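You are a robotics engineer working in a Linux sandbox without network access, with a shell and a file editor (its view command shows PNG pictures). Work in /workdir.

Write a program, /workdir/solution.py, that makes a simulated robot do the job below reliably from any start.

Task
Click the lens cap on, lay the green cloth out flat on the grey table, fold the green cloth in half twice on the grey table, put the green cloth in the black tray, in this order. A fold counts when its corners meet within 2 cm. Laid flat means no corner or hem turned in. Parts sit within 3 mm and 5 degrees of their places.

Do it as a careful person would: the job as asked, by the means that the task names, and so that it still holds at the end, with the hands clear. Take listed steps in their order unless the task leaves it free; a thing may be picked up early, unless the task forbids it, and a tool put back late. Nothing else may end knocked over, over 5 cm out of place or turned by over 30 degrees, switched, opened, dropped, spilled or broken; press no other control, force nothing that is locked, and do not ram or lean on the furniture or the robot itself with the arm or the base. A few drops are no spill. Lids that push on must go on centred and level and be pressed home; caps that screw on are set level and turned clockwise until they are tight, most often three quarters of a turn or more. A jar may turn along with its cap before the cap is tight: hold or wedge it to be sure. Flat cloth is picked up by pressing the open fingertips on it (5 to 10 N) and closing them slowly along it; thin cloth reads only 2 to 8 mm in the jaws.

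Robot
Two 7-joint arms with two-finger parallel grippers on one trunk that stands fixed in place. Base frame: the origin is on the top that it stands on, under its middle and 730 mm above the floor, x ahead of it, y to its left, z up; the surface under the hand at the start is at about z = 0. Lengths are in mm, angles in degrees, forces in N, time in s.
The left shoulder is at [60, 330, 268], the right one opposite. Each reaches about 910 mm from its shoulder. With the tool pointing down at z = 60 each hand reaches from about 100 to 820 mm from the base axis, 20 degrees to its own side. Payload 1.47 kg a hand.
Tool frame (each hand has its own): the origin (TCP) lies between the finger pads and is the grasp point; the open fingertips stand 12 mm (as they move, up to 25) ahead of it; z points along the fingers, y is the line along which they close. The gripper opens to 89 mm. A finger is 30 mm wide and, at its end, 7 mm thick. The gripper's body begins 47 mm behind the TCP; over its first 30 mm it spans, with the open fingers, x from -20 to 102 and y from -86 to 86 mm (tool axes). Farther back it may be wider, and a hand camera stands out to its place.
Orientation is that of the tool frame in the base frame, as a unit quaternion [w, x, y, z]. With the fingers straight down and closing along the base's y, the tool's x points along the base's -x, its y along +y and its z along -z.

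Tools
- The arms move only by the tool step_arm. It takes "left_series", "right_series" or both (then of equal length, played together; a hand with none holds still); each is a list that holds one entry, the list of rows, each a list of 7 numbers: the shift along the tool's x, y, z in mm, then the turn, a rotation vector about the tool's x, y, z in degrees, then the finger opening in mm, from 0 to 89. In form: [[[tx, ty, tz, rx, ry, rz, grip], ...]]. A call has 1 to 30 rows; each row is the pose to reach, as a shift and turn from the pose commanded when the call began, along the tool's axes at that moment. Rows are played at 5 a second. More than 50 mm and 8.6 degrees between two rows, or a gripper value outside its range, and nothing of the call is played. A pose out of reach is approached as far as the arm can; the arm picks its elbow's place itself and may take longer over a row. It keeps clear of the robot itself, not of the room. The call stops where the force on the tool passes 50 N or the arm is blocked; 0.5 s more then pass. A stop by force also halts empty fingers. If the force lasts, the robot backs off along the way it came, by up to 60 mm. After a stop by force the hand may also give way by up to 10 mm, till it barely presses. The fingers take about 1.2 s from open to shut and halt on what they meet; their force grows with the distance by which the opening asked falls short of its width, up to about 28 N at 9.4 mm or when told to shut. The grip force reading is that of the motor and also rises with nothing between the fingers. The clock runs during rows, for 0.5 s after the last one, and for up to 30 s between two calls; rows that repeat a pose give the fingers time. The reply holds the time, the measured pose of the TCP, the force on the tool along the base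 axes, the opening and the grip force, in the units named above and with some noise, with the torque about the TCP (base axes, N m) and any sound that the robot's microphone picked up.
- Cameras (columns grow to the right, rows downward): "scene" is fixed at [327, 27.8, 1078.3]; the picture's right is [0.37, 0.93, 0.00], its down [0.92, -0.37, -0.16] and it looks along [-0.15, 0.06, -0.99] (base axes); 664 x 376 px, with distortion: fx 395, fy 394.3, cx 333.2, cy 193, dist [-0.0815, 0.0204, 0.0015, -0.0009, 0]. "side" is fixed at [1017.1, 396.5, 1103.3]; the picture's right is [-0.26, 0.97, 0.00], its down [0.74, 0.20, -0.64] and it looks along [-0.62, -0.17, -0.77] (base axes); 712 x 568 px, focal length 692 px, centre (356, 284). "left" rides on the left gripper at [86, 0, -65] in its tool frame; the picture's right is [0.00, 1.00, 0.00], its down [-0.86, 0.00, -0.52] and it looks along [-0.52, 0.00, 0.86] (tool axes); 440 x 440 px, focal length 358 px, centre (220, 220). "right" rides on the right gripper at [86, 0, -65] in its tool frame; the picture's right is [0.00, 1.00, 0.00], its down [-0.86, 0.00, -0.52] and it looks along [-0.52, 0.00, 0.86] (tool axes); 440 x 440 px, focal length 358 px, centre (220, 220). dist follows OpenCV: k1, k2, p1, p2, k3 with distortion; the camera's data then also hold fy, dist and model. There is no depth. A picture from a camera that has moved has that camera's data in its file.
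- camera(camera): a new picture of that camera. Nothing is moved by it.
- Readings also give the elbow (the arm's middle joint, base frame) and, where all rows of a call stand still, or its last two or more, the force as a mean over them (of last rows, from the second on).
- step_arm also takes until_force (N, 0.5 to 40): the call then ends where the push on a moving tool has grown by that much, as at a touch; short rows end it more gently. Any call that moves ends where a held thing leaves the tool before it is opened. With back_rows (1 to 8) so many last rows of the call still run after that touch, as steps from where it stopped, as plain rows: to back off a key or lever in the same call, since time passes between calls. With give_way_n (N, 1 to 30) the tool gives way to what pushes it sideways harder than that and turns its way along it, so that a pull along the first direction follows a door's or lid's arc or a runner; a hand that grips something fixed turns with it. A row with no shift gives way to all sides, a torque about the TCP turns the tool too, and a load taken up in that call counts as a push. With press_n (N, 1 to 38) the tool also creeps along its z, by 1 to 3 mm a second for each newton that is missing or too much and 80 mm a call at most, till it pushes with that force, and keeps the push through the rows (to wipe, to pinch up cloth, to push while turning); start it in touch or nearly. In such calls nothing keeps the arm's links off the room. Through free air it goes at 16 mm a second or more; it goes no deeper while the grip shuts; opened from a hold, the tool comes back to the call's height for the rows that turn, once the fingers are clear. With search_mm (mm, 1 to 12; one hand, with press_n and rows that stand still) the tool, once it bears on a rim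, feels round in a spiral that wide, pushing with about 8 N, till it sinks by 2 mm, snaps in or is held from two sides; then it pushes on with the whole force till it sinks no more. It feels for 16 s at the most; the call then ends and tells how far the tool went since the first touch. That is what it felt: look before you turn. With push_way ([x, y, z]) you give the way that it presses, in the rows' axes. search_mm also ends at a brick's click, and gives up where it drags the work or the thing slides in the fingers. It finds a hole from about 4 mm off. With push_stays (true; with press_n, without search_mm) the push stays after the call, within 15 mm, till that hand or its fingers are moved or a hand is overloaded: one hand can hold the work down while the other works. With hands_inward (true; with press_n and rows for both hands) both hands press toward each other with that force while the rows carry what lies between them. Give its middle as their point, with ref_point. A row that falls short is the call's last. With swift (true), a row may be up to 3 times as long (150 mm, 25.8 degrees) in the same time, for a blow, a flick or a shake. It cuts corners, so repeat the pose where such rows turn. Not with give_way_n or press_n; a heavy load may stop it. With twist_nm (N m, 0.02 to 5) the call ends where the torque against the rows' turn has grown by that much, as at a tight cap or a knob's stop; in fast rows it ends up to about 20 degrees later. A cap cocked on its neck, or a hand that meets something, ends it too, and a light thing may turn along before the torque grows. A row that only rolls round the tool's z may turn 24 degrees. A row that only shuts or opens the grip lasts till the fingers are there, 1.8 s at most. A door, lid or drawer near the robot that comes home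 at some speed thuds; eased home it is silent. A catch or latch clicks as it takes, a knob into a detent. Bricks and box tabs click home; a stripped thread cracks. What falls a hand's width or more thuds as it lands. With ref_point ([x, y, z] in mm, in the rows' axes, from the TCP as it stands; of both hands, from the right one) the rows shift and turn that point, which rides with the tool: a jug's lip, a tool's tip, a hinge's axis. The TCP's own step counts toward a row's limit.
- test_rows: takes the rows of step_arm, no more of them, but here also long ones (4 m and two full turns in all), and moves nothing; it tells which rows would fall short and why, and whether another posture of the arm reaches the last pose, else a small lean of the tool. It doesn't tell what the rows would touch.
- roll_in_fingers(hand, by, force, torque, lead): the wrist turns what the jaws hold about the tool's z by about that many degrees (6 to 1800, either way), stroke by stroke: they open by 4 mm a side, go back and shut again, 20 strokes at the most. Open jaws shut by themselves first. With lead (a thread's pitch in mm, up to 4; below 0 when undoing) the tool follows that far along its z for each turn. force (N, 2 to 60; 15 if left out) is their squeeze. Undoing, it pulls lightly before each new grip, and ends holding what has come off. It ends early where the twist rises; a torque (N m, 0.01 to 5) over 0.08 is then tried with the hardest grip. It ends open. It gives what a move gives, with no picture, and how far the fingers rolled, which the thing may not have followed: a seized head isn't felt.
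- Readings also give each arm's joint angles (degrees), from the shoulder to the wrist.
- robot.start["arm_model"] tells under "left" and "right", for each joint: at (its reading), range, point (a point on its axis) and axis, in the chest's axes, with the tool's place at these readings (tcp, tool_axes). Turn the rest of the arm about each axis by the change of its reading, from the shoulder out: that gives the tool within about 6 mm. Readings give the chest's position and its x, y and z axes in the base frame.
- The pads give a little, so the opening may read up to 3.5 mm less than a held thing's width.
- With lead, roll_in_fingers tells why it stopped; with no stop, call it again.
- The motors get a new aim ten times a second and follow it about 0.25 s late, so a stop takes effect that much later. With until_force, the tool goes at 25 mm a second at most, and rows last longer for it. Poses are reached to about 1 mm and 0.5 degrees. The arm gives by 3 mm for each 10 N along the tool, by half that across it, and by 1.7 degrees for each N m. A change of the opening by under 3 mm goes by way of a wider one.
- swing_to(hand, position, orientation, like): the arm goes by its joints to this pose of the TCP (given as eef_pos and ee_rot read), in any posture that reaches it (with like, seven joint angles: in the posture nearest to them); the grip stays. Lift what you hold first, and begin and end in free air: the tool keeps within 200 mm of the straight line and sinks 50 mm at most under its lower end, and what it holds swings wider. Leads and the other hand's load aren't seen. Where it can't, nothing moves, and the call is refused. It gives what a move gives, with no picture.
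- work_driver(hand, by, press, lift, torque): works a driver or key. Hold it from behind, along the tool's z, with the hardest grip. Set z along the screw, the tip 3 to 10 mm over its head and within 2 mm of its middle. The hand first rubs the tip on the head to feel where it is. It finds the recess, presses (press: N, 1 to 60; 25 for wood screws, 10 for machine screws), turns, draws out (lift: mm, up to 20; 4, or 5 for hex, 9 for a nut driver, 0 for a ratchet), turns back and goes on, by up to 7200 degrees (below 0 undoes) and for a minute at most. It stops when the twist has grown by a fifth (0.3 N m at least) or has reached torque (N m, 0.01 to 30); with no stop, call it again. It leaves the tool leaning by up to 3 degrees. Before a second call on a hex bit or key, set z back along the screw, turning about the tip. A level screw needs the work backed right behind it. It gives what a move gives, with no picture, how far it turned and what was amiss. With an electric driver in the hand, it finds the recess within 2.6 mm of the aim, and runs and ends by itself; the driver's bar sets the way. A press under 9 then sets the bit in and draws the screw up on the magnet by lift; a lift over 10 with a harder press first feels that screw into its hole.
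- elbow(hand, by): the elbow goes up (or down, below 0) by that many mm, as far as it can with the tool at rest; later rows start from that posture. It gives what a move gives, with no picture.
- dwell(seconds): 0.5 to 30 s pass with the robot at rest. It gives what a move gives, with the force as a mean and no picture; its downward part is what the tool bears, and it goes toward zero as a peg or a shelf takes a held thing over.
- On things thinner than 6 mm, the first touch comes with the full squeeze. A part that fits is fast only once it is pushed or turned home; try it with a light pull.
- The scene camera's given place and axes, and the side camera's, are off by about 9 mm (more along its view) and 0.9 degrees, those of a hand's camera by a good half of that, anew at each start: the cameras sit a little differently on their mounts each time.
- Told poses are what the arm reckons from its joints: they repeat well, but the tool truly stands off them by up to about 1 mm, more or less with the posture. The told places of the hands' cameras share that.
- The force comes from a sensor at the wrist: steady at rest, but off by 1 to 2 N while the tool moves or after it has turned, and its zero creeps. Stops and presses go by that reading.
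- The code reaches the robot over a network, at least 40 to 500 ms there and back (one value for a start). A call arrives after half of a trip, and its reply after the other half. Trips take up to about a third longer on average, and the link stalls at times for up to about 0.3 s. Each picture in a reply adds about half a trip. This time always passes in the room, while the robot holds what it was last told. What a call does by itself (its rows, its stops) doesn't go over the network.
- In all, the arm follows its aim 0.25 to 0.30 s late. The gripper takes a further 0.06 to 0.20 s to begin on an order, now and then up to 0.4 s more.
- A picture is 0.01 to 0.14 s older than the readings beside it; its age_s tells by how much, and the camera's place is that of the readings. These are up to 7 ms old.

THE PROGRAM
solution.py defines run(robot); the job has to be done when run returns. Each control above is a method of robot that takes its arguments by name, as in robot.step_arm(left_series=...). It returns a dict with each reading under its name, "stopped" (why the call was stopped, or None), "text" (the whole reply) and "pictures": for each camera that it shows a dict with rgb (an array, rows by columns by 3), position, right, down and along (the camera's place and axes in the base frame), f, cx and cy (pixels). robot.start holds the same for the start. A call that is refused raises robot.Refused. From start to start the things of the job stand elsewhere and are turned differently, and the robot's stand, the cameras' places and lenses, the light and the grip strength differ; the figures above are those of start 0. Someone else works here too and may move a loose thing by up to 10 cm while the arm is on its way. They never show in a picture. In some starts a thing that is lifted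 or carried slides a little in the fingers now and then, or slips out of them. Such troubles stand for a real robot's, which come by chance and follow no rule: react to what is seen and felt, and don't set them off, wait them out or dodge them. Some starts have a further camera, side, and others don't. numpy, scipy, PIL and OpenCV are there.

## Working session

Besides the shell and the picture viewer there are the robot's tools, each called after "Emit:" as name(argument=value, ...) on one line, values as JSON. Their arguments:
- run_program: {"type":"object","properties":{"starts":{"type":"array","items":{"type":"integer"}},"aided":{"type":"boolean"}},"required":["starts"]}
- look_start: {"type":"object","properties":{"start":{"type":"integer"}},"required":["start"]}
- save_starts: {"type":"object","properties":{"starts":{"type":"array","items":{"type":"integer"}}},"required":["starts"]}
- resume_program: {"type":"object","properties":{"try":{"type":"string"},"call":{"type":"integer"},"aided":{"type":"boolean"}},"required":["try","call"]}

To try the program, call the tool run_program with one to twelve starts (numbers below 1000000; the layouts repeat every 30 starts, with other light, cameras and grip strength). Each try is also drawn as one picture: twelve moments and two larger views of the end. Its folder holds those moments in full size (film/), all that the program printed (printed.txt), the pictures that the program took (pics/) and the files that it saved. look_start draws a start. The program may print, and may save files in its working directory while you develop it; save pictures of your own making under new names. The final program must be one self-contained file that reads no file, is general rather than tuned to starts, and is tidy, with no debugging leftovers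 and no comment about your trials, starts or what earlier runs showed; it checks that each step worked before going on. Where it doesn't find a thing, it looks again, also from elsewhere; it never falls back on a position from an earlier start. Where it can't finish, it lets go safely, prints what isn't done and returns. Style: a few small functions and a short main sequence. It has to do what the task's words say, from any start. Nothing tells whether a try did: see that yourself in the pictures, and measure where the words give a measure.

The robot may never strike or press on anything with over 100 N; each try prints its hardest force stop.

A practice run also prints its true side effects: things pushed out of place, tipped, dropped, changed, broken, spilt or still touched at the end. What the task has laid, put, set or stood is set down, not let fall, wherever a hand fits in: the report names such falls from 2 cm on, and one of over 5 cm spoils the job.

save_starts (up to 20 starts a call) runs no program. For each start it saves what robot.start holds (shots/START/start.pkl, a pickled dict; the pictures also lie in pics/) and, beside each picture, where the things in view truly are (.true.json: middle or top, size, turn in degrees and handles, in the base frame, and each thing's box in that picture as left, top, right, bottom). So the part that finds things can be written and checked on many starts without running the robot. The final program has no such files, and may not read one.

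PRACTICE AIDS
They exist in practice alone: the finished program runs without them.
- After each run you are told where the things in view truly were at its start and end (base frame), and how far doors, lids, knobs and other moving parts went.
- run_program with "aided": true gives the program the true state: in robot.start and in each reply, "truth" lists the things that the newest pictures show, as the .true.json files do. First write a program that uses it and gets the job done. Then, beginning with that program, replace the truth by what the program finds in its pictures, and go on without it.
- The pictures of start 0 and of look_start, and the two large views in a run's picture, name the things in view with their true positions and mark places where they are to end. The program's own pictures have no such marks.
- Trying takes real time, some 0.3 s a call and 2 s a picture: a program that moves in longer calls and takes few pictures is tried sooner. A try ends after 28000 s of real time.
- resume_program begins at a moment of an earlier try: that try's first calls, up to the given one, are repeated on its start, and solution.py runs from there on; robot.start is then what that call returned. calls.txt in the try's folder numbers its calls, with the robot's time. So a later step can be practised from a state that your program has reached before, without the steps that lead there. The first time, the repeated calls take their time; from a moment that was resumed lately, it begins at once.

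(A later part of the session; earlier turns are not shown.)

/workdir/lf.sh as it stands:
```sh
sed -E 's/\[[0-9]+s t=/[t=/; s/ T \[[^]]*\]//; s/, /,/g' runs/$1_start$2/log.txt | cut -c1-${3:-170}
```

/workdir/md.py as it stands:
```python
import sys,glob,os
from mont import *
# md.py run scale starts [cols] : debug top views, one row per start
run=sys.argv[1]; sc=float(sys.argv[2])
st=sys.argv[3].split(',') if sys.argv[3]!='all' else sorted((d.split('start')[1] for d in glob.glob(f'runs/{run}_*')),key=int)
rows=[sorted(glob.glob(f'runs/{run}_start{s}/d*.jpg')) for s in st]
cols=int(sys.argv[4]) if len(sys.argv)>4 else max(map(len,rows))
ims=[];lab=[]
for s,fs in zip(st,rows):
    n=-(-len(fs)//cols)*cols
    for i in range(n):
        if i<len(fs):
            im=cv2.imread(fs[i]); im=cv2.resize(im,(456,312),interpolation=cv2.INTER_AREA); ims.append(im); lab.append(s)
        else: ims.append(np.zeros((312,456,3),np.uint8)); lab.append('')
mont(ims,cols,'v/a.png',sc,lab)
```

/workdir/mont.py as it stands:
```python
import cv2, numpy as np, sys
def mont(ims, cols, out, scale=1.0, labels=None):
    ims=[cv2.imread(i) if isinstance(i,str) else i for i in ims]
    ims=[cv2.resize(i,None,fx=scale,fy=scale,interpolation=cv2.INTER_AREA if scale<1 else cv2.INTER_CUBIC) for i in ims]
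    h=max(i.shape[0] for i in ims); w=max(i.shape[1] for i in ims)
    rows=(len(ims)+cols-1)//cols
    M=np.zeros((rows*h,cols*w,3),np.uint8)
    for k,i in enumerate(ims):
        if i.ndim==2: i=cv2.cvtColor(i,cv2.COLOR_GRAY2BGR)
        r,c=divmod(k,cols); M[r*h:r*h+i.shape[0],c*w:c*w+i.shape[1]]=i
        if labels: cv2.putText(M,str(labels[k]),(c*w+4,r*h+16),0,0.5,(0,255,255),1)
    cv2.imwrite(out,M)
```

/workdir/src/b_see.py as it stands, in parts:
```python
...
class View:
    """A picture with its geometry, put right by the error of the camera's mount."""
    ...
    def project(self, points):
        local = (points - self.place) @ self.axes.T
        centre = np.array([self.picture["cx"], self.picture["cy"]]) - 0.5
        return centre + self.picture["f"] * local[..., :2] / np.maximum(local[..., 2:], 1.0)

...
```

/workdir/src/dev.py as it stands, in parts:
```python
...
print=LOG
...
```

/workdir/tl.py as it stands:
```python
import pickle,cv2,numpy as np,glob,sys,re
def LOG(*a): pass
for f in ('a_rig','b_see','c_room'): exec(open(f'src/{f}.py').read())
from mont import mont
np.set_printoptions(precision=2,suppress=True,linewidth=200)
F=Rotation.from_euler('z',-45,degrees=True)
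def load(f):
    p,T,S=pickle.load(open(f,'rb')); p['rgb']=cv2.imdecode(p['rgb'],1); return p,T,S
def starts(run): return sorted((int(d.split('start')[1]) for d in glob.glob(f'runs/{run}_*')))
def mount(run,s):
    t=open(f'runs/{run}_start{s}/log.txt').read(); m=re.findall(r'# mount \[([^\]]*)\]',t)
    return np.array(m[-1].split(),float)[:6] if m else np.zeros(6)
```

View /workdir/v/a.png

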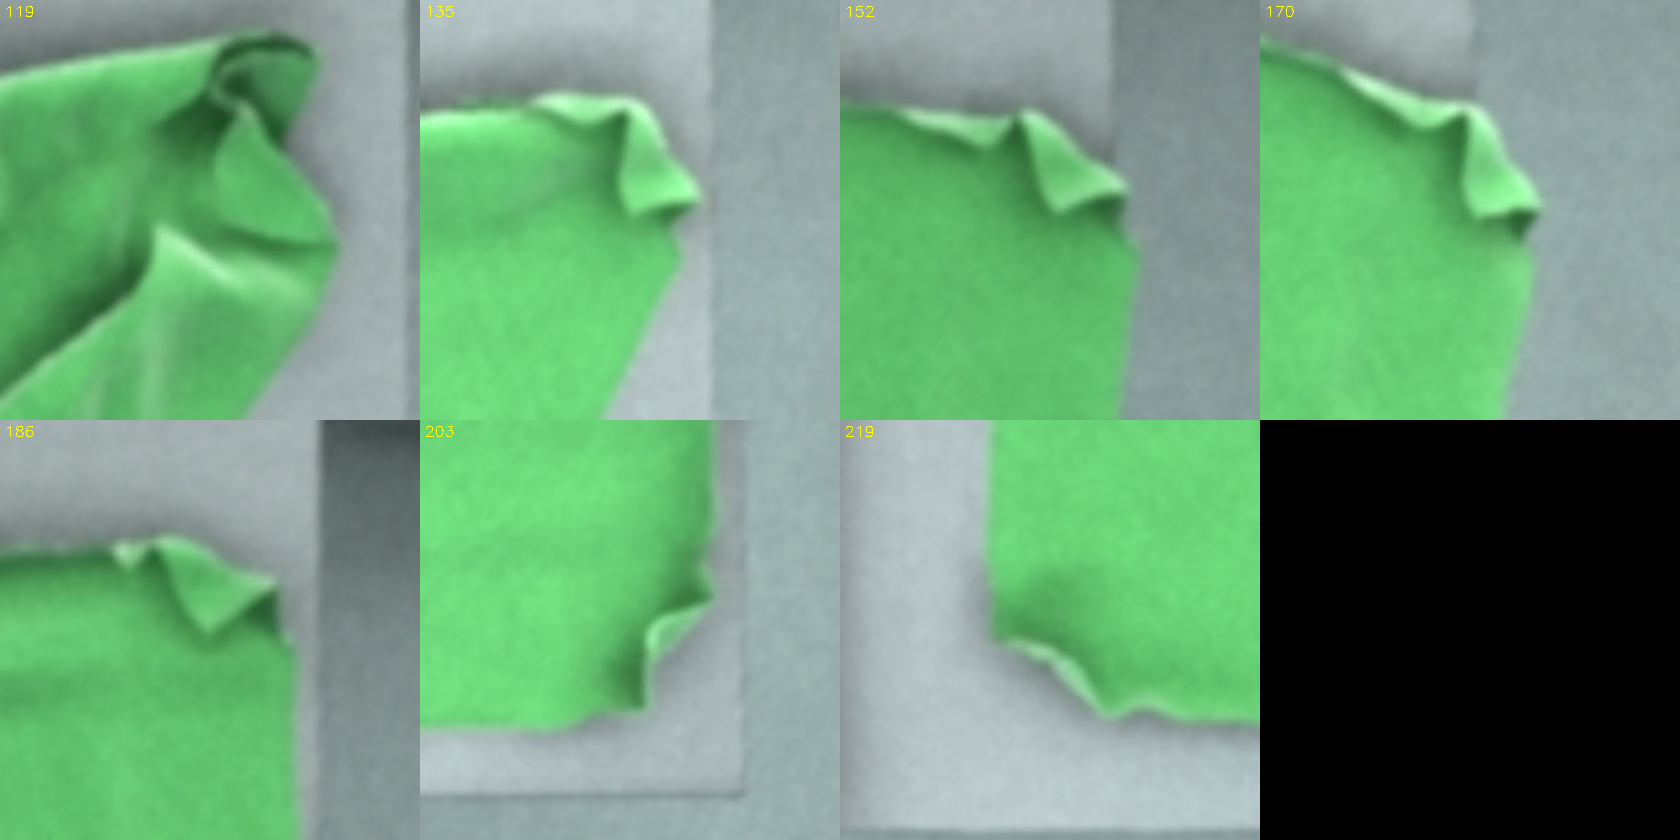

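```bash
cd /workdir && for r in 005 006 007 008 009 010 011 012; do echo $r $(ls -d runs/${r}_* | wc -l) $(ls runs/${r}_*/d*.jpg 2>/dev/null | wc -l) $(ls runs/${r}_*/p*.pkl 2>/dev/null | wc -l); done; ls old/src1; grep -n "^def " old/src1/*cloth*.py
```

```text
005 4 0 0
006 12 0 0
007 1 0 0
008 1 0 0
009 1 0 0
010 1 0 0
011 1 0 0
012 12 108 113
a_rig.py
b_see.py
b_things.py
c_room.py
d_cloth.py
dev.py
3:def survey(rig, room):
12:def fingertips(point, height, turn, grip=None):
17:def pinch(rig, holds, floor=0.0, opening=PINCH, draw=0.0):
36:def carry(rig, paths, step=40.0):
43:def laying_curve(hang):
52:def abreast(waypoints):
59:def let_go(rig, shifts, opening=PINCH):
65:def pinch_point(cloth, room, near, line, opening=PINCH):
79:def assign_hands(rig, cloth, room, first, second):
92:def hem_choices(cloth, held_side):
112:def far_choices(cloth, random):
119:def choose_holds(rig, cloth, room, held_side, stuck, random):
132:def lift_taut(rig, room, points):
146:def draw_in(rig, room, span, depth):
155:def lay_out(rig, room, span):
164:def drag_out(rig, room):
174:def set_down(rig, room):
187:def spread_cloth(rig, room, rounds=9):
225:def fold(rig, points, turns, start, way):
245:def side_middles(cloth, way):
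253:def fold_twice(rig, room, cloth):
270:def put_in_tray(rig, room, cloth, tray):
```

```bash
cd /workdir && sed -n 17,35p old/src1/d_cloth.py; sed -n 146,173p old/src1/d_cloth.py; sed 's/(456,312)/(370,312)/; s/(312,456,3)/(312,370,3)/' md.py > md0.py; python3 md0.py 012 0.56 all 10
```

```text
def pinch(rig, holds, floor=0.0, opening=PINCH, draw=0.0):
    """Press the open fingertips on the cloth at each hand's (point, turn) and close them along it.

    While they close, two hands move toward each other by `draw` each.
    """
    middle = np.mean([point for point, _ in holds.values()], 0)
    tilt = {hand: 15 * abs(turn.apply([1, 0, 0])[2]) for hand, (_, turn) in holds.items()}
    if not rig.move({hand: [fingertips(point, 110, turn, opening)] for hand, (point, turn) in holds.items()}):
        raise Setback("the hands can't get over the cloth")
    rig.move({hand: [fingertips(point, floor + tilt[hand] + 3, turn)] for hand, (point, turn) in holds.items()},
             step=30)
    rig.move({hand: [Pose()] for hand in holds}, least=3, press_n=7)
    rig.move({hand: [Pose(rig.place(hand) + at(draw * unit(bearing(middle - point)), 0), grip=SHUT)]
              for hand, (point, _) in holds.items()}, least=6 if draw else 3, press_n=7)
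    rig.move({hand: [Pose(rig.place(hand) + (0, 0, 35))] for hand in holds}, step=15)
    if not all(rig.holds(hand) for hand in holds):
        raise Setback("the fingers came up without the cloth")


def draw_in(rig, room, span, depth):
    """Lower the hanging cloth beside the table and draw it in over the edge."""
    x, y = room.free_patch(span + 64, depth)
    outside, stop = room.edge - 30, y + depth / 2 - 5
    carry(rig, abreast([((x, outside), span, 0, 390, 25), ((x, outside), span, 0, 150, 10),
                        ((x, room.edge + 20), span, 0, 70, 0), ((x, stop - 60), span, 0, 35, 0),
                        ((x, stop), span, 0, 9, 0)]), step=32)


def lay_out(rig, room, span):
    """Lay the cloth, which hangs by a whole hem, down toward the table's edge."""
    x, y = room.free_patch(CLOTH, CLOTH)
    curve = laying_curve(CLOTH - 25)
    start = y - CLOTH / 2 + 5 + curve[-1, 0] + 15
    curve[1:, 0] += 15
    carry(rig, abreast([((x, start - advance), span, 0, height, -height / 15) for advance, height in curve]), step=32)


def drag_out(rig, room):
    """Lay the cloth that hangs in one hand down lengthwise along the table."""
    hand = LEFT if rig.holds(LEFT) else RIGHT
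    y, far = room.edge + 160, room.end - (70 if hand == LEFT else 210)
    heading = -45 if hand == LEFT else 0
    rig.move({hand: [fingertips(rig.place(hand), 330, aim(heading, 20)), fingertips((far, y), 330, aim(heading, 30)),
                     fingertips((room.end - 380, y), 30, aim(heading))]}, step=35)
    let_go(rig, {hand: (0, 0)}, OPEN)
```

View /workdir/v/a.png

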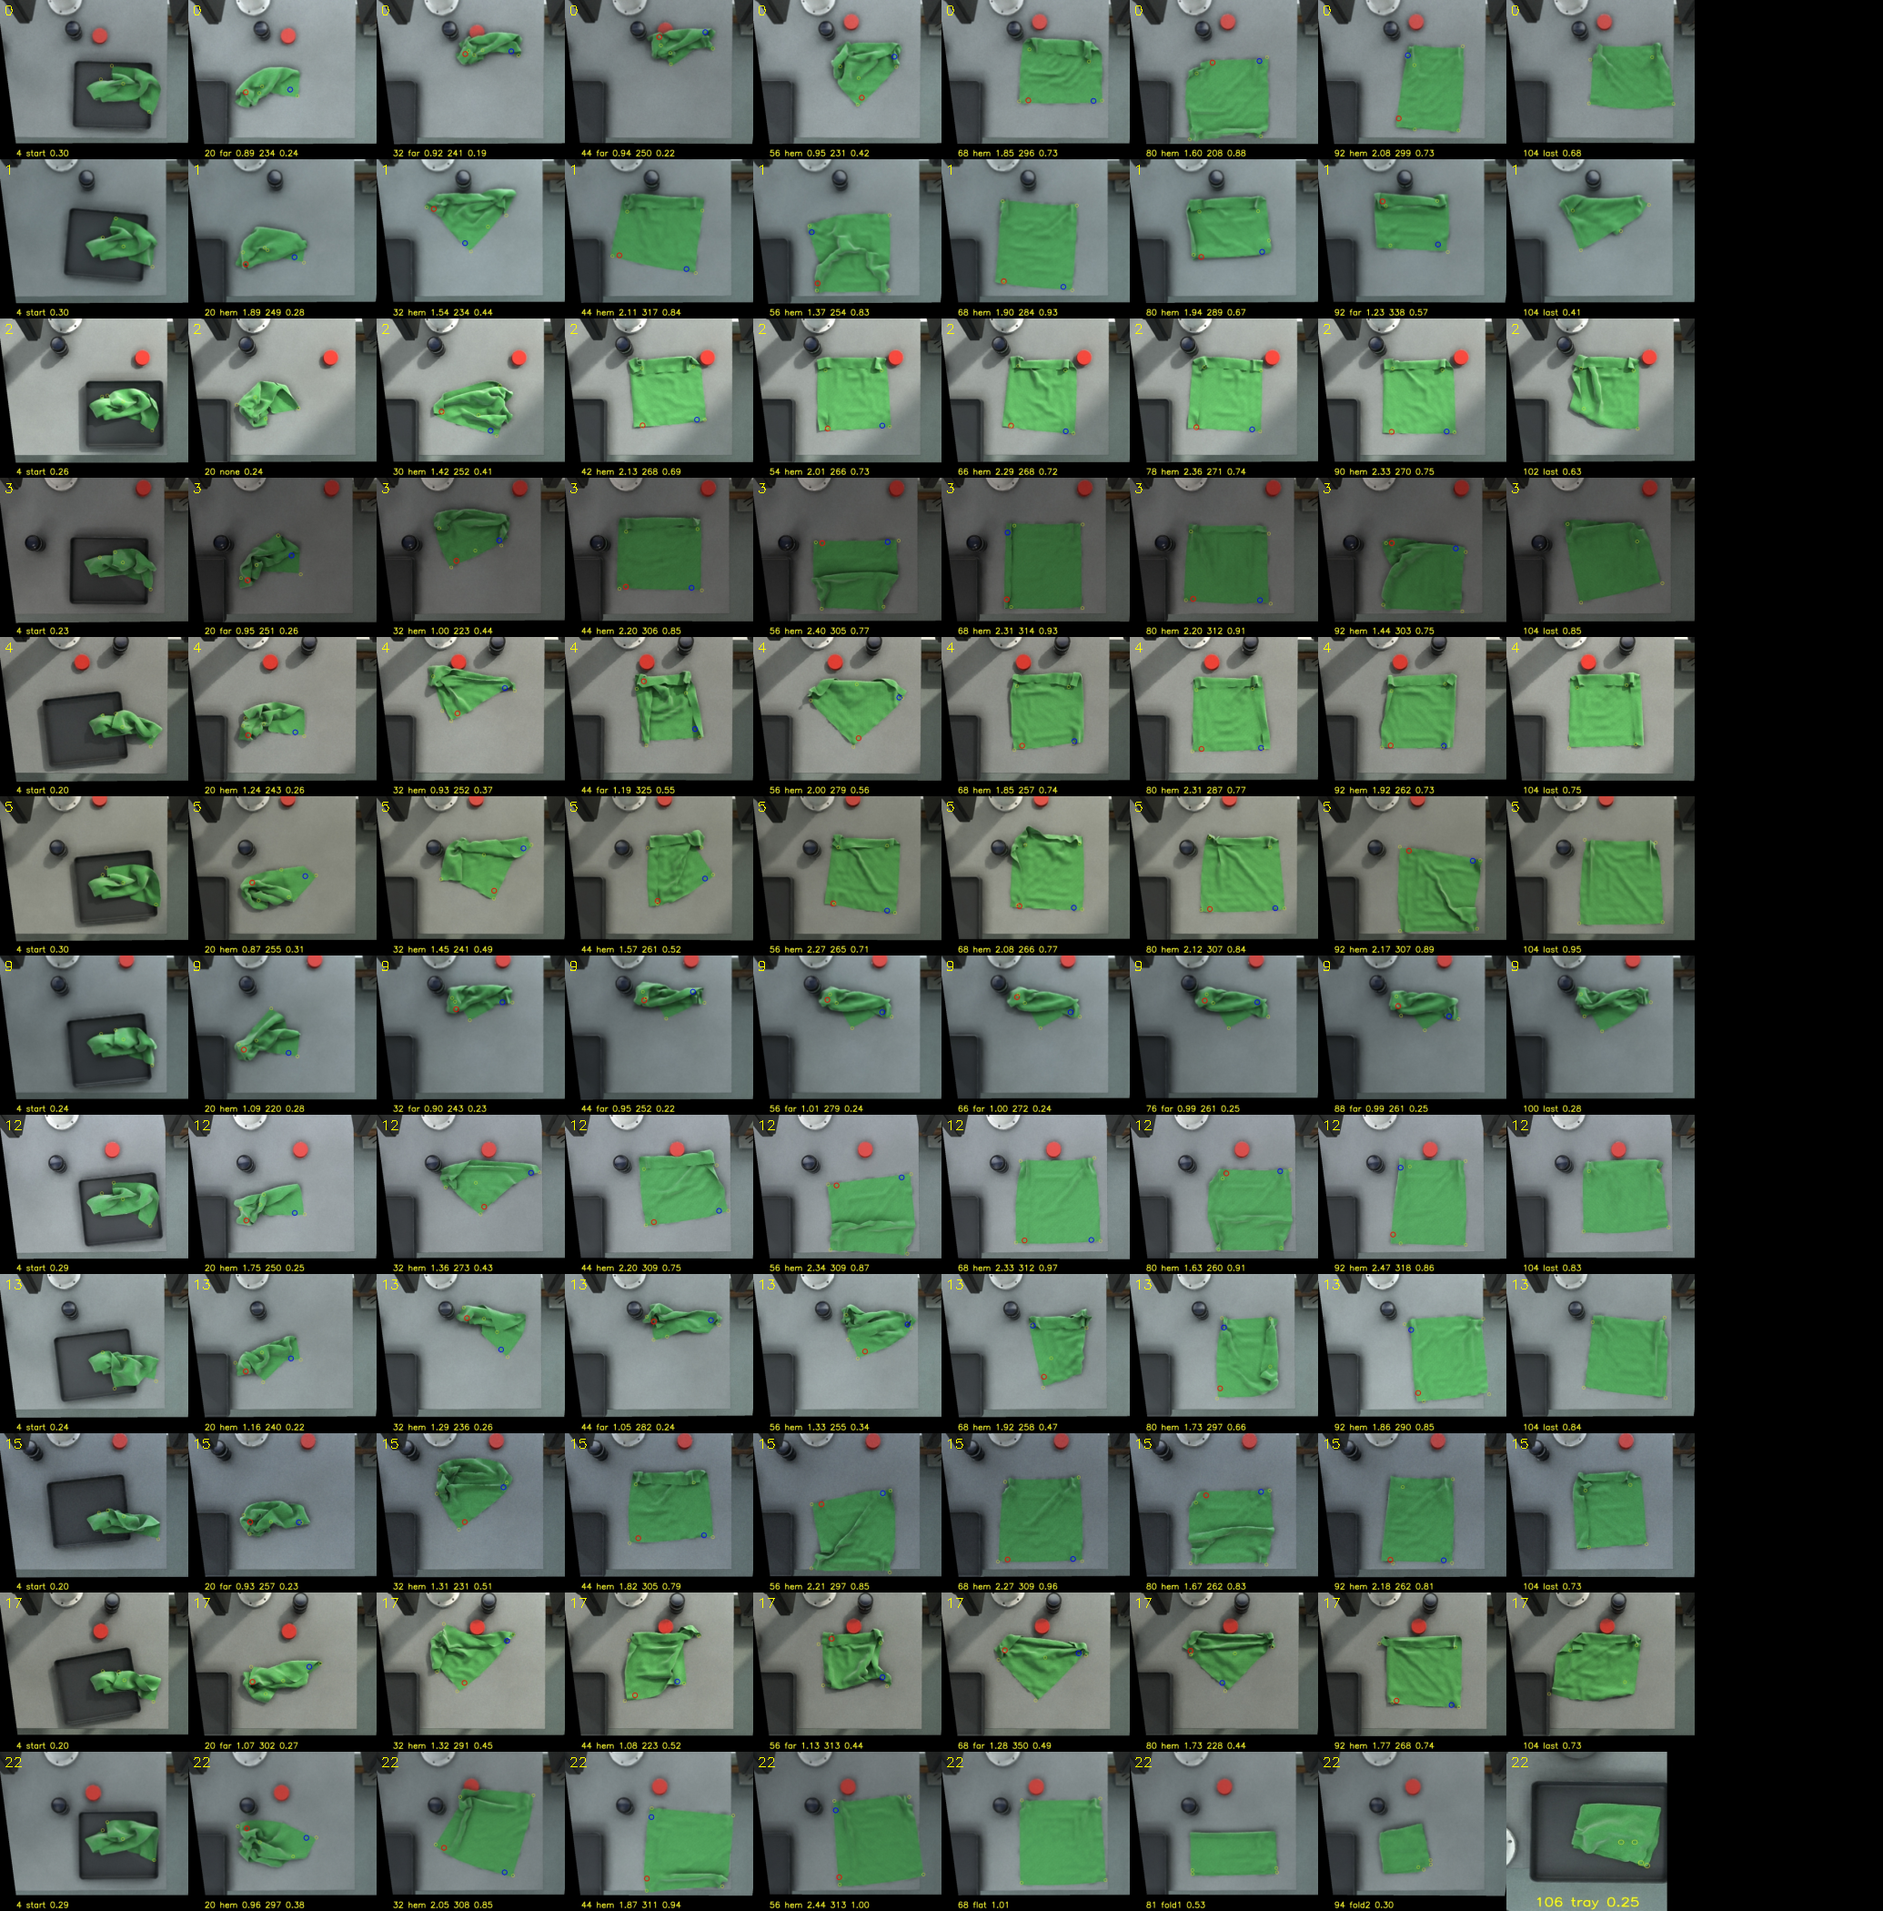

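```bash
cd /workdir && grep -n "^PINCH" old/src1/a_rig.py; sed -n 59,145p old/src1/d_cloth.py; sed -n 187,224p old/src1/d_cloth.py; grep -h "PEEK\|CLOTH" runs/015_start7/log.txt | tail -n 11 | cut -c1-150; bash lf.sh 015 7 120 | grep -A44 "^141 cam"
```

```text
18:PINCH = 50.0                  # opening with which cloth is pinched up
def let_go(rig, shifts, opening=PINCH):
    rig.move({hand: [Pose(rig.place(hand) + at(shift, 0), grip=opening)] for hand, shift in shifts.items()},
             least=4)
    rig.rise(130, shifts)


def pinch_point(cloth, room, near, line, opening=PINCH):
    """The point closest to `near` where both fingertips, closing along `line`, land on supported cloth."""
    points = near + grid((-90, -90), (91, 91), 0, 2)[..., :2].reshape(-1, 2)
    axes = np.array([unit(line), unit(line + 90)])
    width = np.linspace(-14, 14, 15)
    good = np.ones(len(points), bool)
    for offset in (-opening / 2 - 7, -opening / 2, opening / 2, opening / 2 + 7):
        tip = points[:, None] + np.c_[np.full(15, offset), width] @ axes
        good &= (cloth.cover(tip) * (room.margin(tip) > 0)).mean(1) > 0.62
    if not good.any():
        return None
    return points[good][np.argmin(length(points[good] - near))]


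def assign_hands(rig, cloth, room, first, second):
    """Pinch points for the two hands near two places of the outline, or None if they are out of reach."""
    line = bearing(second - first)
    points = [pinch_point(cloth, room, place, line) for place in (first, second)]
    if points[0] is None or points[1] is None or length(points[0] - points[1]) < 165:
        return None
    across = unit(bearing(rig.shoulder[LEFT] - rig.shoulder[RIGHT]) - 10)
    right, left = sorted(points, key=lambda point: point @ across)
    if length(right - rig.shoulder[RIGHT]) > REACH or not 215 < length(left - rig.shoulder[LEFT]) < REACH:
        return None
    return {LEFT: left, RIGHT: right}


def hem_choices(cloth, held_side):
    """(merit, start, end) of the stretches of the outline that look like a free hem."""
    choices = []
    for first in cloth.bends:
        for last in cloth.bends:
            points = cloth.stretch(first, last)
            chord = points[-1] - points[0]
            if not 200 < length(chord) < 1.06 * CLOTH:
                continue
            outward = unit(bearing(chord) - 90)
            bow = abs((points - points[0]) @ outward).max()
            ends = sorted([cloth.squareness(first), cloth.squareness(last)])
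            merit = length(chord) / CLOTH + ends[1] + 0.6 * ends[0] - bow / 40
            if outward @ held_side > 0.8:
                merit -= 0.8
            if bow < 45:
                choices.append((merit, points[0], points[-1]))
    return choices


def far_choices(cloth, random):
    """(merit, one, other) of pairs of outer points that lie far apart."""
    hull = cv2.convexHull(cloth.outline[cloth.bends].astype(np.float32))[:, 0].astype(float)
    return [(length(a - b) / CLOTH + random.uniform(0, 0.15), a, b)
            for k, a in enumerate(hull) for b in hull[:k]]


def choose_holds(rig, cloth, room, held_side, stuck, random):
    """Where the hands take the cloth next, and whether that is by both ends of a whole hem."""
    hems = [] if stuck else [choice for choice in hem_choices(cloth, held_side) if choice[0] > 0.7]
    for choices in (hems, far_choices(cloth, random)):
        for merit, first, second in sorted(choices, key=lambda choice: -choice[0])[:12]:
            points = assign_hands(rig, cloth, room, first, second)
            if points:
                DEBUG(cloth, points, f"{'hem' if choices is hems else 'far'} {merit:.2f} {length(first - second):.0f}")
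                return points, choices is hems and length(first - second) > 0.93 * CLOTH
    DEBUG(cloth, {}, "none")
    return None, False


def lift_taut(rig, room, points):
    """Pinch the cloth at two points, lift it and draw it taut along the table; gives the hands' span."""
    middle, chord = (points[LEFT] + points[RIGHT]) / 2, points[LEFT] - points[RIGHT]
    line = wrap(bearing(chord) - 35) + 35
    draw = np.clip((length(chord) - 160) / 2, 1, 22)
    pinch(rig, {hand: (points[hand], aim(line - 90)) for hand in HANDS}, draw=draw)
    span = length(chord) - 2 * draw - 8
    station = np.array([room.end - 235, room.edge + 130])
    carry(rig, abreast([(middle + t * (station - middle), span, (1 - t) * line, 120 + 250 * t ** 0.5, 15 * t)
                        for t in np.linspace(0.1, 1, 6)]))
    rig.move(abreast([(station, max(span + 10, 370), 0, 370, 15)]), until_force=2)
    return length(rig.place(LEFT) - rig.place(RIGHT)) - 4


def spread_cloth(rig, room, rounds=9):
    """Lift the cloth by two points and lay it down, again and again, until it lies flat."""
    random = np.random.default_rng(0)
    held_side, history = np.zeros(2), []
    for _ in range(rounds):
        cloth = survey(rig, room)
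        if cloth.is_flat() and room.margin(cloth.outline).min() > -3:
            DEBUG(cloth, {}, "flat")
            return cloth
        history.append(cloth.spread)
        stuck = len(history) > 2 and max(history[-2:]) < min(history[-3] + 0.05, 0.7)
        if stuck:
            history.clear()
        points, whole_hem = choose_holds(rig, cloth, room, held_side, stuck, random)
        try:
            if points is None:
                point = pinch_point(cloth, room, cloth.outline[np.argmax(cloth.outline[:, 0])], 0)
                pinch(rig, {LEFT: (point, aim(-90))})
                drag_out(rig, room)
                held_side = np.zeros(2)
                continue
            inward = unit(bearing(points[LEFT] - points[RIGHT]) + 90) @ (cloth.outline.mean(0) - points[LEFT]) > 0
            span = lift_taut(rig, room, points)
            outward = whole_hem and inward and cloth.spread > 0.7 and abs(span - (CLOTH - 85)) < 30
            LOG('span', round(span), 'whole', whole_hem, 'inward', inward, 'outward', outward)
            if outward:
                lay_out(rig, room, span)
            else:
                draw_in(rig, room, span, min(CLOTH, CLOTH ** 2 / (span + 64)))
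            let_go(rig, {LEFT: (22, 0), RIGHT: (-22, 0)})
            held_side = np.array([0, -1 if outward else 1])
        except Setback as setback:
            print("Trying again:", setback)
            set_down(rig, room)
    DEBUG(survey(rig, room), {}, "last")
    raise Setback("the cloth would not lie flat")


CLOTH 109 t=224 flat sp 0.99 | ([[296, -308, 1], [298, -6, 10], [613, -2, 1], [608, -310, 3]], 0.96, 10.0) 
PEEK 118 hung ([[286, -103, 6], [284, -88, 20], [600, -93, 21], [601, -96, 21]], 0.1, 173.0)
PEEK 121 laid ([[288, -134, 3], [286, -140, 9], [602, -142, 1], [603, -146, 1]], 0.47, 33.0)
CLOTH 125 t=261 fold1 sp 0.50 | ([[286, -138, 3], [284, -146, 9], [601, -144, 1], [602, -148, 1]], 0.5, 13.0) [4, 10, 315, 316, 317, 318]
PEEK 134 hung ([[297, -139, 14], [290, -147, 15], [314, -153, 19], [303, -170, 1]], 0.1, 172.0)
PEEK 137 laid ([[341, -133, 1], [339, -141, 13], [361, -147, 2], [338, -170, 3]], 0.23, 31.0)
CLOTH 141 t=297 fold2 sp 0.26 | ([[344, -134, 1], [348, -137, 11], [362, -147, 3], [338, -171, 3]], 0.25, 29.0) [11, 19, 22, 34, 36, 38]
PEEK 150 pinched ([[337, -140, 1], [345, -139, 11], [353, -152, 3], [331, -177, 3]], 0.24, 47.0)
PEEK 153 hung ([[315, -284, 1], [214, -163, 9], [239, -175, 12], [281, -294, 1]], 0.14, 165.0)
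PEEK 156 laid ([[256, -317, 21], [161, -151, 5], [206, -167, 5], [258, -344, 32]], 0.34, 56.0)
CLOTH 160 t=327 tray sp 0.36 | ([[251, -316, 5], [147, -147, 5], [196, -165, 5], [250, -344, 23]], 0.35, 54.0) [33, 52, 161, 188, 198, 223]
141 cam left
CLOTH 141 t=297 fold2 sp 0.26 | ([[344,-134,1],[348,-137,11],[362,-147,3],[338,-171,3]],0.25,29.0) [11,19,22,34,36,38]
# rect [152,154,159,164] 7 5
142 [t=297.9] left [300.1,-106.3,510.0] F [0.4,0.6,0.0] gap 88.8 0.1 q [-5,-44,18,108,23,98,-28] E [136,288,512] 
142 [t=297.9] right [43.0,-509.5,299.9] F [0.0,0.6,0.0] gap 35.9 0.0 q [-4,-29,3,132,2,77,-2] E [-252,-202,549] 
143 cam left
# tray [ 122.2 -235.4    0. ] 0.63
# variant 1
144 [t=303.2] left [509.2,-162.8,134.9] F [0.1,0.1,-0.2] gap 50.0 0.0 q [-10,-2,17,136,16,46,-53] E [301,155,562] 
144 [t=303.2] right [496.7,-285.8,131.7] F [0.4,-0.2,0.6] gap 50.0 0.0 q [33,72,20,23,3,94,91] E [100,-322,314] 
145 [t=304.7] left [507.9,-162.1,33.4] F [0.1,0.5,0.0] gap 50.0 0.0 q [-9,13,17,140,15,28,-54] E [358,112,543] 
145 [t=304.7] right [500.5,-285.5,33.4] F [0.8,-0.2,0.4] gap 50.0 0.0 q [31,73,18,36,5,80,87] E [100,-330,304] 
146 [t=306.3] left [509.3,-164.1,27.1] F [1.8,1.8,6.5] gap 50.8 1.6 q [-8,14,17,140,14,26,-54] E [362,108,540] {'press_n
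146 [t=306.3] right [502.1,-283.6,29.2] F [0.6,-2.0,5.6] gap 50.4 0.7 q [31,72,17,38,5,77,87] E [99,-331,309] {'press_n'
147 [t=309.3] left [487.8,-164.0,28.6] F [1.9,0.2,6.7] gap 3.6 9.2 q [-7,12,18,143,16,25,-53] E [351,111,544] {'press_n'
147 [t=309.3] right [480.1,-279.6,30.6] F [1.6,0.6,6.2] gap 4.8 7.1 q [28,63,18,56,6,70,86] E [85,-342,357] {'press_n': 
148 [t=310.3] left [486.3,-163.3,28.8] F [0.6,-0.4,3.5] gap 2.7 7.6 q [-7,12,18,143,16,25,-53] E [352,111,545] {'press_n
148 [t=310.3] right [479.8,-280.4,30.6] F [1.2,1.1,5.1] gap 4.4 7.1 q [28,63,18,56,6,70,86] E [85,-342,357] {'press_n': 
149 [t=312.0] left [484.9,-161.3,61.6] F [0.0,0.3,0.1] gap 2.7 6.8 q [-8,6,19,143,17,31,-52] E [328,130,555] 
149 [t=312.0] right [478.6,-280.9,61.9] F [0.4,-0.1,0.5] gap 2.1 27.7 q [28,60,18,56,7,73,87] E [82,-340,370] 
150 cam side
PEEK 150 pinched ([[337,-140,1],[345,-139,11],[353,-152,3],[331,-177,3]],0.24,47.0)
151 [t=314.5] left [506.6,-162.4,219.5] F [0.2,0.4,-0.2] gap 2.7 7.5 q [-8,-14,17,134,11,54,-47] E [251,190,565] 
151 [t=314.5] right [496.5,-285.1,217.3] F [-0.1,-0.2,0.5] gap 2.1 28.0 q [29,54,18,43,7,86,89] E [69,-331,401] 
152 [t=317.1] left [235.1,-173.0,179.7] F [0.6,-0.8,0.1] gap 2.7 7.2 q [7,-30,43,148,26,49,-13] E [178,259,541] 
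152 [t=317.1] right [236.3,-297.8,176.2] F [0.1,1.3,0.7] gap 2.1 27.8 q [12,-1,20,128,25,60,63] E [-144,-285,562] 
153 cam side
PEEK 153 hung ([[315,-284,1],[214,-163,9],[239,-175,12],[281,-294,1]],0.14,165.0)
154 [t=319.6] left [80.3,-176.7,44.9] F [0.5,-1.2,0.0] gap 2.7 7.6 q [-42,-16,121,145,24,22,13] E [170,150,543] 
154 [t=319.6] right [81.8,-301.2,42.8] F [0.5,1.3,0.9] gap 2.1 28.2 q [12,-9,17,162,38,40,41] E [-178,-267,565] 
155 [t=320.6] left [64.9,-175.1,37.4] F [0.3,-1.3,-0.1] gap 2.7 7.4 q [-44,-18,124,144,27,22,13] E [155,151,537] 
155 [t=320.6] right [65.9,-300.0,37.6] F [0.8,1.6,1.3] gap 2.1 28.5 q [12,-10,17,164,39,39,38] E [-185,-262,565] 
156 cam side
PEEK 156 laid ([[256,-317,21],[161,-151,5],[206,-167,5],[258,-344,32]],0.34,56.0)
157 [t=322.5] left [35.4,-175.2,38.9] F [-0.1,0.4,0.4] gap 35.3 0.0 q [-43,-20,126,140,29,24,15] E [143,153,532] 
157 [t=322.5] right [36.6,-300.2,36.1] F [0.6,0.1,0.8] gap 35.9 0.3 q [12,-15,15,169,40,40,36] E [-206,-249,564] 
158 [t=323.9] left [35.1,-175.2,129.5] F [0.1,0.5,-0.4] gap 35.3 0.0 q [2,-8,78,139,6,37,31] E [216,180,560] 
158 [t=323.9] right [35.9,-300.7,130.1] F [0.2,0.1,0.4] gap 35.9 0.0 q [7,-36,14,165,31,66,45] E [-289,-184,534] 
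159 [t=327.3] left [249.3,-107.1,511.2] F [0.7,0.6,0.1] gap 88.8 0.1 q [24,-42,13,109,11,93,-7] E [209,332,522] 
159 [t=327.3] right [42.2,-509.2,300.1] F [0.1,-0.0,0.2] gap 35.9 0.0 q [2,-29,-1,132,-1,77,1] E [-262,-210,549] 
160 cam left
CLOTH 160 t=327 tray sp 0.36 | ([[251,-316,5],[147,-147,5],[196,-165,5],[250,-344,23]],0.35,54.0) [33,52,161,188,198,223
# rect [157,162,225,254] 34 18
# CHECK FAILS the cloth doesn't lie neatly in the tray
161 [t=328.6] left [301.2,-106.6,510.4] F [0.6,0.6,-0.1] gap 88.8 0.0 q [24,-40,7,109,9,93,-13] E [216,327,526] 
```

```bash
cd /workdir && cat > pk.py <<'EOF'
# pk.py RUN starts lo hi [cols] [half]: crops of the peek pictures round the cloth
from tl import *
import json
run=sys.argv[1]; ims=[];lab=[]
half=int(sys.argv[6]) if len(sys.argv)>6 else 90
for s in sys.argv[2].split(','):
    t=open(f'runs/{run}_start{s}/log.txt').read()
    ms=re.findall(r'PEEK (\d+) (\S+)',t)[int(sys.argv[3]):int(sys.argv[4]) or None]
    for n,tag in ms:
        f=glob.glob(f'runs/{run}_start{s}/p{int(n):03d}_*.pkl')[0]
        p,T,S=load(f); v=View(p,F,np.zeros(6)); c=v.project(F.apply(T['green cloth']['centre']))
        k=220/half*692/p['f']
        M=np.array([[k,0,220-k*c[0]],[0,k,220-k*c[1]]]); ims.append(cv2.warpAffine(p['rgb'][...,::-1].copy(),M,(440,440),flags=cv2.INTER_CUBIC)); lab.append(f'{s} {n} {tag}')
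mont(ims,int(sys.argv[5]) if len(sys.argv)>5 else 4,'v/a.png',float(sys.argv[7]) if len(sys.argv)>7 else 0.9,lab)
EOF
python3 pk.py 015 7 -7 0 4
```

```text
(no output)
```

View /workdir/v/a.png

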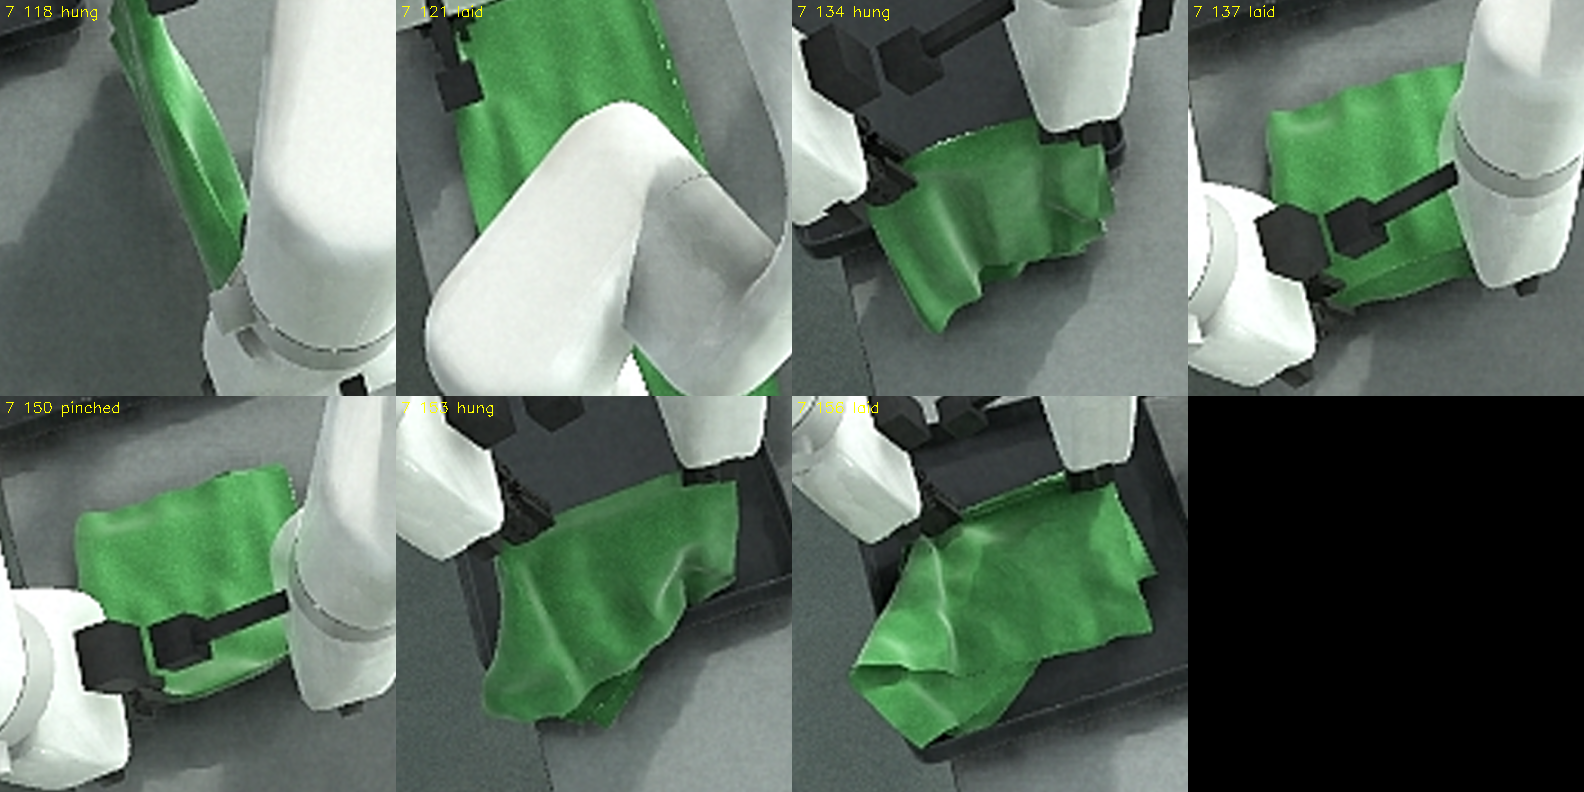

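```bash
cd /workdir && bash lf.sh 015 7 100 | awk '$1>=112 && $1<=139' | grep -v cam; head -c 1500 ex/e5.py; echo; head -c 1200 ex/e6.py; grep -h CLOTH runs/012_start22/log.txt | tail -n 3; python3 - <<'EOF'
from tl import *
p,T,S=load('runs/015_start7/p141_left.pkl'); print(T['green cloth']); print(T['grey table'])
EOF
```

```text
112 [t=231.3] left [606.3,-155.1,24.3] F [-0.3,1.7,7.8] gap 50.8 1.7 q [-20,23,20,126,-15,33,57] E [
112 [t=231.3] right [312.1,-152.9,24.6] F [-0.7,-0.6,7.1] gap 50.4 1.8 q [34,30,25,117,-20,37,27] E 
113 [t=245.7] left [606.3,-149.6,26.3] F [-0.3,-0.7,6.9] gap 2.7 5.0 q [-20,22,20,128,-14,32,56] E [
113 [t=245.7] right [313.0,-147.4,26.7] F [-0.4,-1.3,7.1] gap 10.1 26.5 q [35,30,25,117,-20,37,28] E
114 [t=246.7] left [606.3,-149.1,26.4] F [0.1,-0.4,3.9] gap 2.7 4.7 q [-20,22,20,128,-14,32,56] E [4
114 [t=246.7] right [312.5,-146.9,26.8] F [0.9,-0.9,3.6] gap 10.1 26.9 q [35,30,25,117,-20,37,28] E 
115 [t=247.9] left [604.9,-147.4,59.3] F [-0.1,0.2,-0.5] gap 2.7 4.9 q [-21,17,22,128,-11,37,54] E [
115 [t=247.9] right [310.2,-147.9,59.9] F [0.1,-0.2,0.1] gap 10.1 26.9 q [33,25,27,117,-17,42,26] E 
116 [t=250.1] left [606.3,-153.9,215.8] F [-0.4,0.5,-0.5] gap 2.7 5.0 q [-22,3,24,116,-1,62,48] E [3
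116 [t=250.1] right [312.1,-154.3,215.4] F [0.1,-0.2,0.0] gap 10.1 26.8 q [30,11,31,107,-6,64,18] E 
117 [t=251.5] left [590.4,-99.2,174.8] F [0.3,0.7,0.1] gap 2.7 5.0 q [-24,-5,21,131,2,53,41] E [293,
117 [t=251.5] right [295.7,-102.4,175.2] F [0.2,-0.1,0.2] gap 10.1 26.4 q [34,14,33,111,-9,57,25] E 
119 [t=254.0] left [592.5,-253.6,40.5] F [0.4,0.6,0.2] gap 2.7 5.2 q [-11,32,22,110,-17,42,67] E [42
119 [t=254.0] right [297.3,-256.3,41.2] F [0.4,0.2,0.2] gap 10.1 26.6 q [24,22,24,124,-15,36,12] E [
120 [t=255.0] left [591.1,-271.0,34.0] F [-0.1,0.3,0.3] gap 2.7 4.8 q [-9,34,22,106,-18,43,68] E [43
120 [t=255.0] right [296.9,-274.4,33.7] F [0.1,0.1,0.3] gap 10.1 26.3 q [22,23,23,124,-16,35,11] E [
122 [t=257.1] left [592.7,-299.8,34.9] F [0.2,0.4,-0.1] gap 35.7 0.0 q [-6,38,21,100,-18,45,69] E [4
122 [t=257.1] right [297.5,-301.6,34.3] F [0.0,0.1,0.2] gap 35.9 0.1 q [20,24,22,124,-15,36,8] E [-3
123 [t=258.4] left [592.6,-299.9,130.1] F [0.1,0.2,0.0] gap 35.7 0.1 q [-7,29,23,97,-13,57,66] E [40
123 [t=258.4] right [297.6,-301.9,130.8] F [0.1,-0.1,0.0] gap 35.9 0.1 q [17,12,26,121,-7,49,2] E [-
124 [t=261.4] left [378.1,-105.4,511.1] F [0.5,0.9,-0.2] gap 88.4 0.0 q [0,-37,10,106,17,94,-32] E [
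124 [t=261.4] right [41.7,-510.5,298.1] F [0.1,0.5,0.3] gap 35.9 0.1 q [-4,-29,3,132,2,77,-2] E [-25
126 [t=264.4] left [444.8,-158.2,133.7] F [0.5,0.4,0.3] gap 50.0 0.1 q [-3,-13,21,148,14,37,-37] E [
126 [t=264.4] right [447.9,-280.0,132.5] F [0.4,-0.6,0.2] gap 50.0 0.1 q [21,43,24,76,6,66,82] E [33
127 [t=265.8] left [445.4,-158.3,34.3] F [0.4,0.5,0.4] gap 50.0 0.0 q [-3,5,21,152,6,16,-32] E [320,
127 [t=265.8] right [446.8,-278.2,34.0] F [0.3,-0.3,0.7] gap 50.0 0.1 q [22,51,23,81,6,54,78] E [53,
128 [t=267.4] left [445.9,-161.1,27.0] F [0.2,3.5,7.8] gap 50.4 0.8 q [-2,7,20,152,4,14,-30] E [327,
128 [t=267.4] right [447.7,-275.7,28.8] F [-1.6,-1.4,7.6] gap 50.8 1.6 q [22,51,22,80,6,54,78] E [56
129 [t=278.6] left [440.0,-161.2,29.8] F [0.6,0.4,5.7] gap 4.4 6.9 q [-2,6,20,152,4,14,-29] E [322,1
129 [t=278.6] right [442.3,-275.7,30.7] F [-0.6,-1.3,7.2] gap 9.7 21.6 q [22,50,23,83,6,52,78] E [51
130 [t=279.6] left [439.9,-160.9,29.9] F [0.5,0.8,4.1] gap 4.4 7.1 q [-2,6,20,152,4,14,-29] E [322,1
130 [t=279.6] right [441.9,-275.7,30.8] F [1.1,-0.4,3.6] gap 9.7 21.5 q [22,50,23,83,7,52,77] E [51,
131 [t=280.8] left [438.6,-160.0,63.6] F [0.1,0.8,-0.2] gap 4.4 6.3 q [-2,-1,22,152,9,22,-33] E [295
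131 [t=280.8] right [440.2,-275.7,62.5] F [0.2,0.1,-0.2] gap 9.7 21.5 q [21,46,23,83,7,56,78] E [42,
132 [t=282.8] left [445.6,-157.7,214.5] F [0.2,-0.5,-0.3] gap 4.4 6.8 q [-1,-21,17,141,12,53,-36] E 
132 [t=282.8] right [446.1,-278.1,212.9] F [0.6,0.4,-0.5] gap 9.7 21.1 q [22,39,23,69,8,76,83] E [23
133 [t=284.8] left [298.2,-164.4,175.1] F [0.5,-0.4,-0.1] gap 4.4 6.4 q [8,-28,32,151,22,47,-20] E [
133 [t=284.8] right [299.8,-284.7,175.0] F [0.2,0.5,0.2] gap 9.7 21.4 q [12,11,25,115,20,60,70] E [-
135 [t=288.1] left [453.5,-163.1,40.6] F [0.1,0.1,0.3] gap 4.4 6.7 q [-6,5,23,150,6,18,-33] E [321,1
135 [t=288.1] right [454.5,-283.9,38.2] F [0.6,0.6,0.6] gap 9.7 21.7 q [24,51,19,77,8,57,77] E [59,-
136 [t=289.2] left [470.1,-163.6,34.1] F [-0.2,0.1,0.9] gap 4.4 7.3 q [-6,8,21,149,4,16,-33] E [333,
136 [t=289.2] right [472.1,-283.8,33.1] F [0.1,0.3,1.1] gap 9.7 21.2 q [26,56,19,70,7,59,78] E [69,-
138 [t=290.8] left [498.2,-162.8,34.1] F [-0.1,0.3,0.0] gap 35.7 0.0 q [-9,10,20,146,4,18,-37] E [34
138 [t=290.8] right [499.9,-282.1,32.4] F [0.1,-0.0,0.8] gap 35.9 0.3 q [29,64,18,55,6,66,79] E [87,
139 [t=292.9] left [499.4,-163.5,130.5] F [0.5,0.8,-0.1] gap 35.7 0.0 q [-10,-6,21,142,10,37,-41] E 
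139 [t=292.9] right [500.2,-282.3,129.2] F [0.2,-0.2,0.5] gap 35.9 0.0 q [29,57,18,50,7,76,82] E [76
def run(robot):
    b=Bot(robot); c=own(b,L)
    pr,pl=c[0],c[3]; e=nrm(Z(pl-pr,0)); hd=bearing(e)-90; o=unit(hd); R=aim(hd)
    b.go2({Rt:(Z(pr,200),R),L:(Z(pl,200),R)})
    pinch2(b,{Rt:(pr+32*e-6*o,R),L:(pl-32*e-6*o,R)})
    R=aim(-45); w=100
    def two(*W,step=30): curve(b,{L:[(ab(470+w,y,z),R) for y,z in W],Rt:[(ab(470-w,y,z),R) for y,z in W]},step)
    two((290,100)); own(b,'side'); b.cam(L); b.cam(Rt)
    two((150,390),(-30,390)); own(b,'side'); b.cam(L)
    b.go2({L:(ab(470+150,-30,390),),Rt:(ab(470-150,-30,390),)},until_force=2); w=np.linalg.norm(b.pos(L)-b.pos(Rt))/2-2; print('# w',w)
    own(b,'side'); b.cam(L)
    two((0,325),(230,90),(318,35)); own(b,'side'); b.cam(L)
    b.go2({h:(None,None,0) for h in SH},press_n=4,n=2)
    b.go2({h:(b.pos(h)+ab(s*24,0),None,50) for h,s in ((L,1),(Rt,-1))},press_n=4,n=4); b.cam(L)
    b.go2({h:(Z(b.pos(h),120),) for h in SH})
    b.go2({L:(*LOOK[L],89),Rt:(ab(200,320,200),R,89)}); own(b,L,'flat')

def run(robot):
    b=Bot(robot); c=own(b,L)
    pr,pl=c[0],c[3]; e=nrm(Z(pl-pr,0)); hd=bearing(e)-90; o=unit(hd)
    if V==1: Rr=Rl=aim(hd); Er=El=aim(hd); g=44; ins=28; dep=-2; slack=24; over=0
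    if V==2: Rr=Rl=aim(hd,-20); Er=El=aim(hd,35); g=44; ins=28; dep=12; slack=24; over=0
    if V==3: Rr=Er=aim(hd+90); Rl=El=aim(hd+90); g=36; ins=8; dep=26; slack=0; over=-30
    if V==4: Rr=Er=aim(hd+135); Rl=El=aim(hd+45); g=44; ins=26; dep=26; slack=14; over=-25
    b.go2({Rt:(Z(pr,200),Rr),L:(Z(pl,200),Rl)})
    P={Rt:pr+ins*e-dep*o,L:pl-ins*e-dep*o}; R0={Rt:Rr,L:Rl}; R1={Rt:Er,L:El}; S={Rt:1,L:-1}
    b.go2({h:(Z(P[h],80)+tipoff(R0[h]),R0[h],g) for h in P})
    b.go2({h:(Z(P[h],1)+tipoff(R0[h]),R0[h],g) for h in P})
    b.go2({h:(None,None,g) for h in P},press_n=6,n=2)
    b.go2({h:(b.pos(h)+S[h]*e*min(slack,20),None,0) for h in P},press_n=6,n=6); b.cam(L); b.cam(Rt)
    W={h:[] for h in P}
    for t,z in ((0.02,25),(0.25,95),(0.5,125),(0.75,90),(0.95,30),(1,10)):
        for h in P:
            R=R0[h]*Rot.from_rotvec((R0[h].inv()*R1[h]).as_rotvec()*t)
            W[h].append((Z(P[h]+S[h]*e*(slack+3)-o*t*(310-dep+over),z)+tipoff(R),R))
    curve(b,W,20); own(b,'side'); b.cam(L); b.CLOTH 81 fold1 sp 0.53 sides [159, 320, 158, 319] cut 5 stray 4 | ([[586, -268, 1], [272, -274, 1], [272, -260, 6], [584, -252, 11]], 0.49, 18.0) [15, 19, 312, 313, 314, 314]
CLOTH 94 fold2 sp 0.30 sides [155, 178, 181, 169] cut 20 stray 16 | ([[458, -239, 1], [432, -258, 1], [412, -249, 1], [457, -223, 6]], 0.28, 24.0) [17, 22, 32, 43, 47, 52]
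CLOTH 106 tray sp 0.25 sides [175, 156, 173, 118] cut 6 stray 6 | ([[148, -322, 6], [93, -263, 7], [122, -263, 5], [135, -315, 16]], 0.23, 53.0) [18, 29, 55, 64, 67, 81]
{'name': 'green cloth', 'centre': [451.0, 142.0, 9.0], 'corners': [[461.0, 255.0, 7.0], [338.0, 148.0, 1.0], [440.0, 41.0, 6.0], [557.0, 136.0, 10.0]], 'top_z': 29.0, 'own_corners': [[338.0, 148.0, 1.0], [343.0, 149.0, 11.0], [360.0, 152.0, 3.0], [360.0, 118.0, 3.0]], 'lies_open': 0.25}
{'name': 'grey table', 'top': [-7.0, 35.0, 0.0], 'size': [1270.0, 710.0], 'yaw': 45.0}
```

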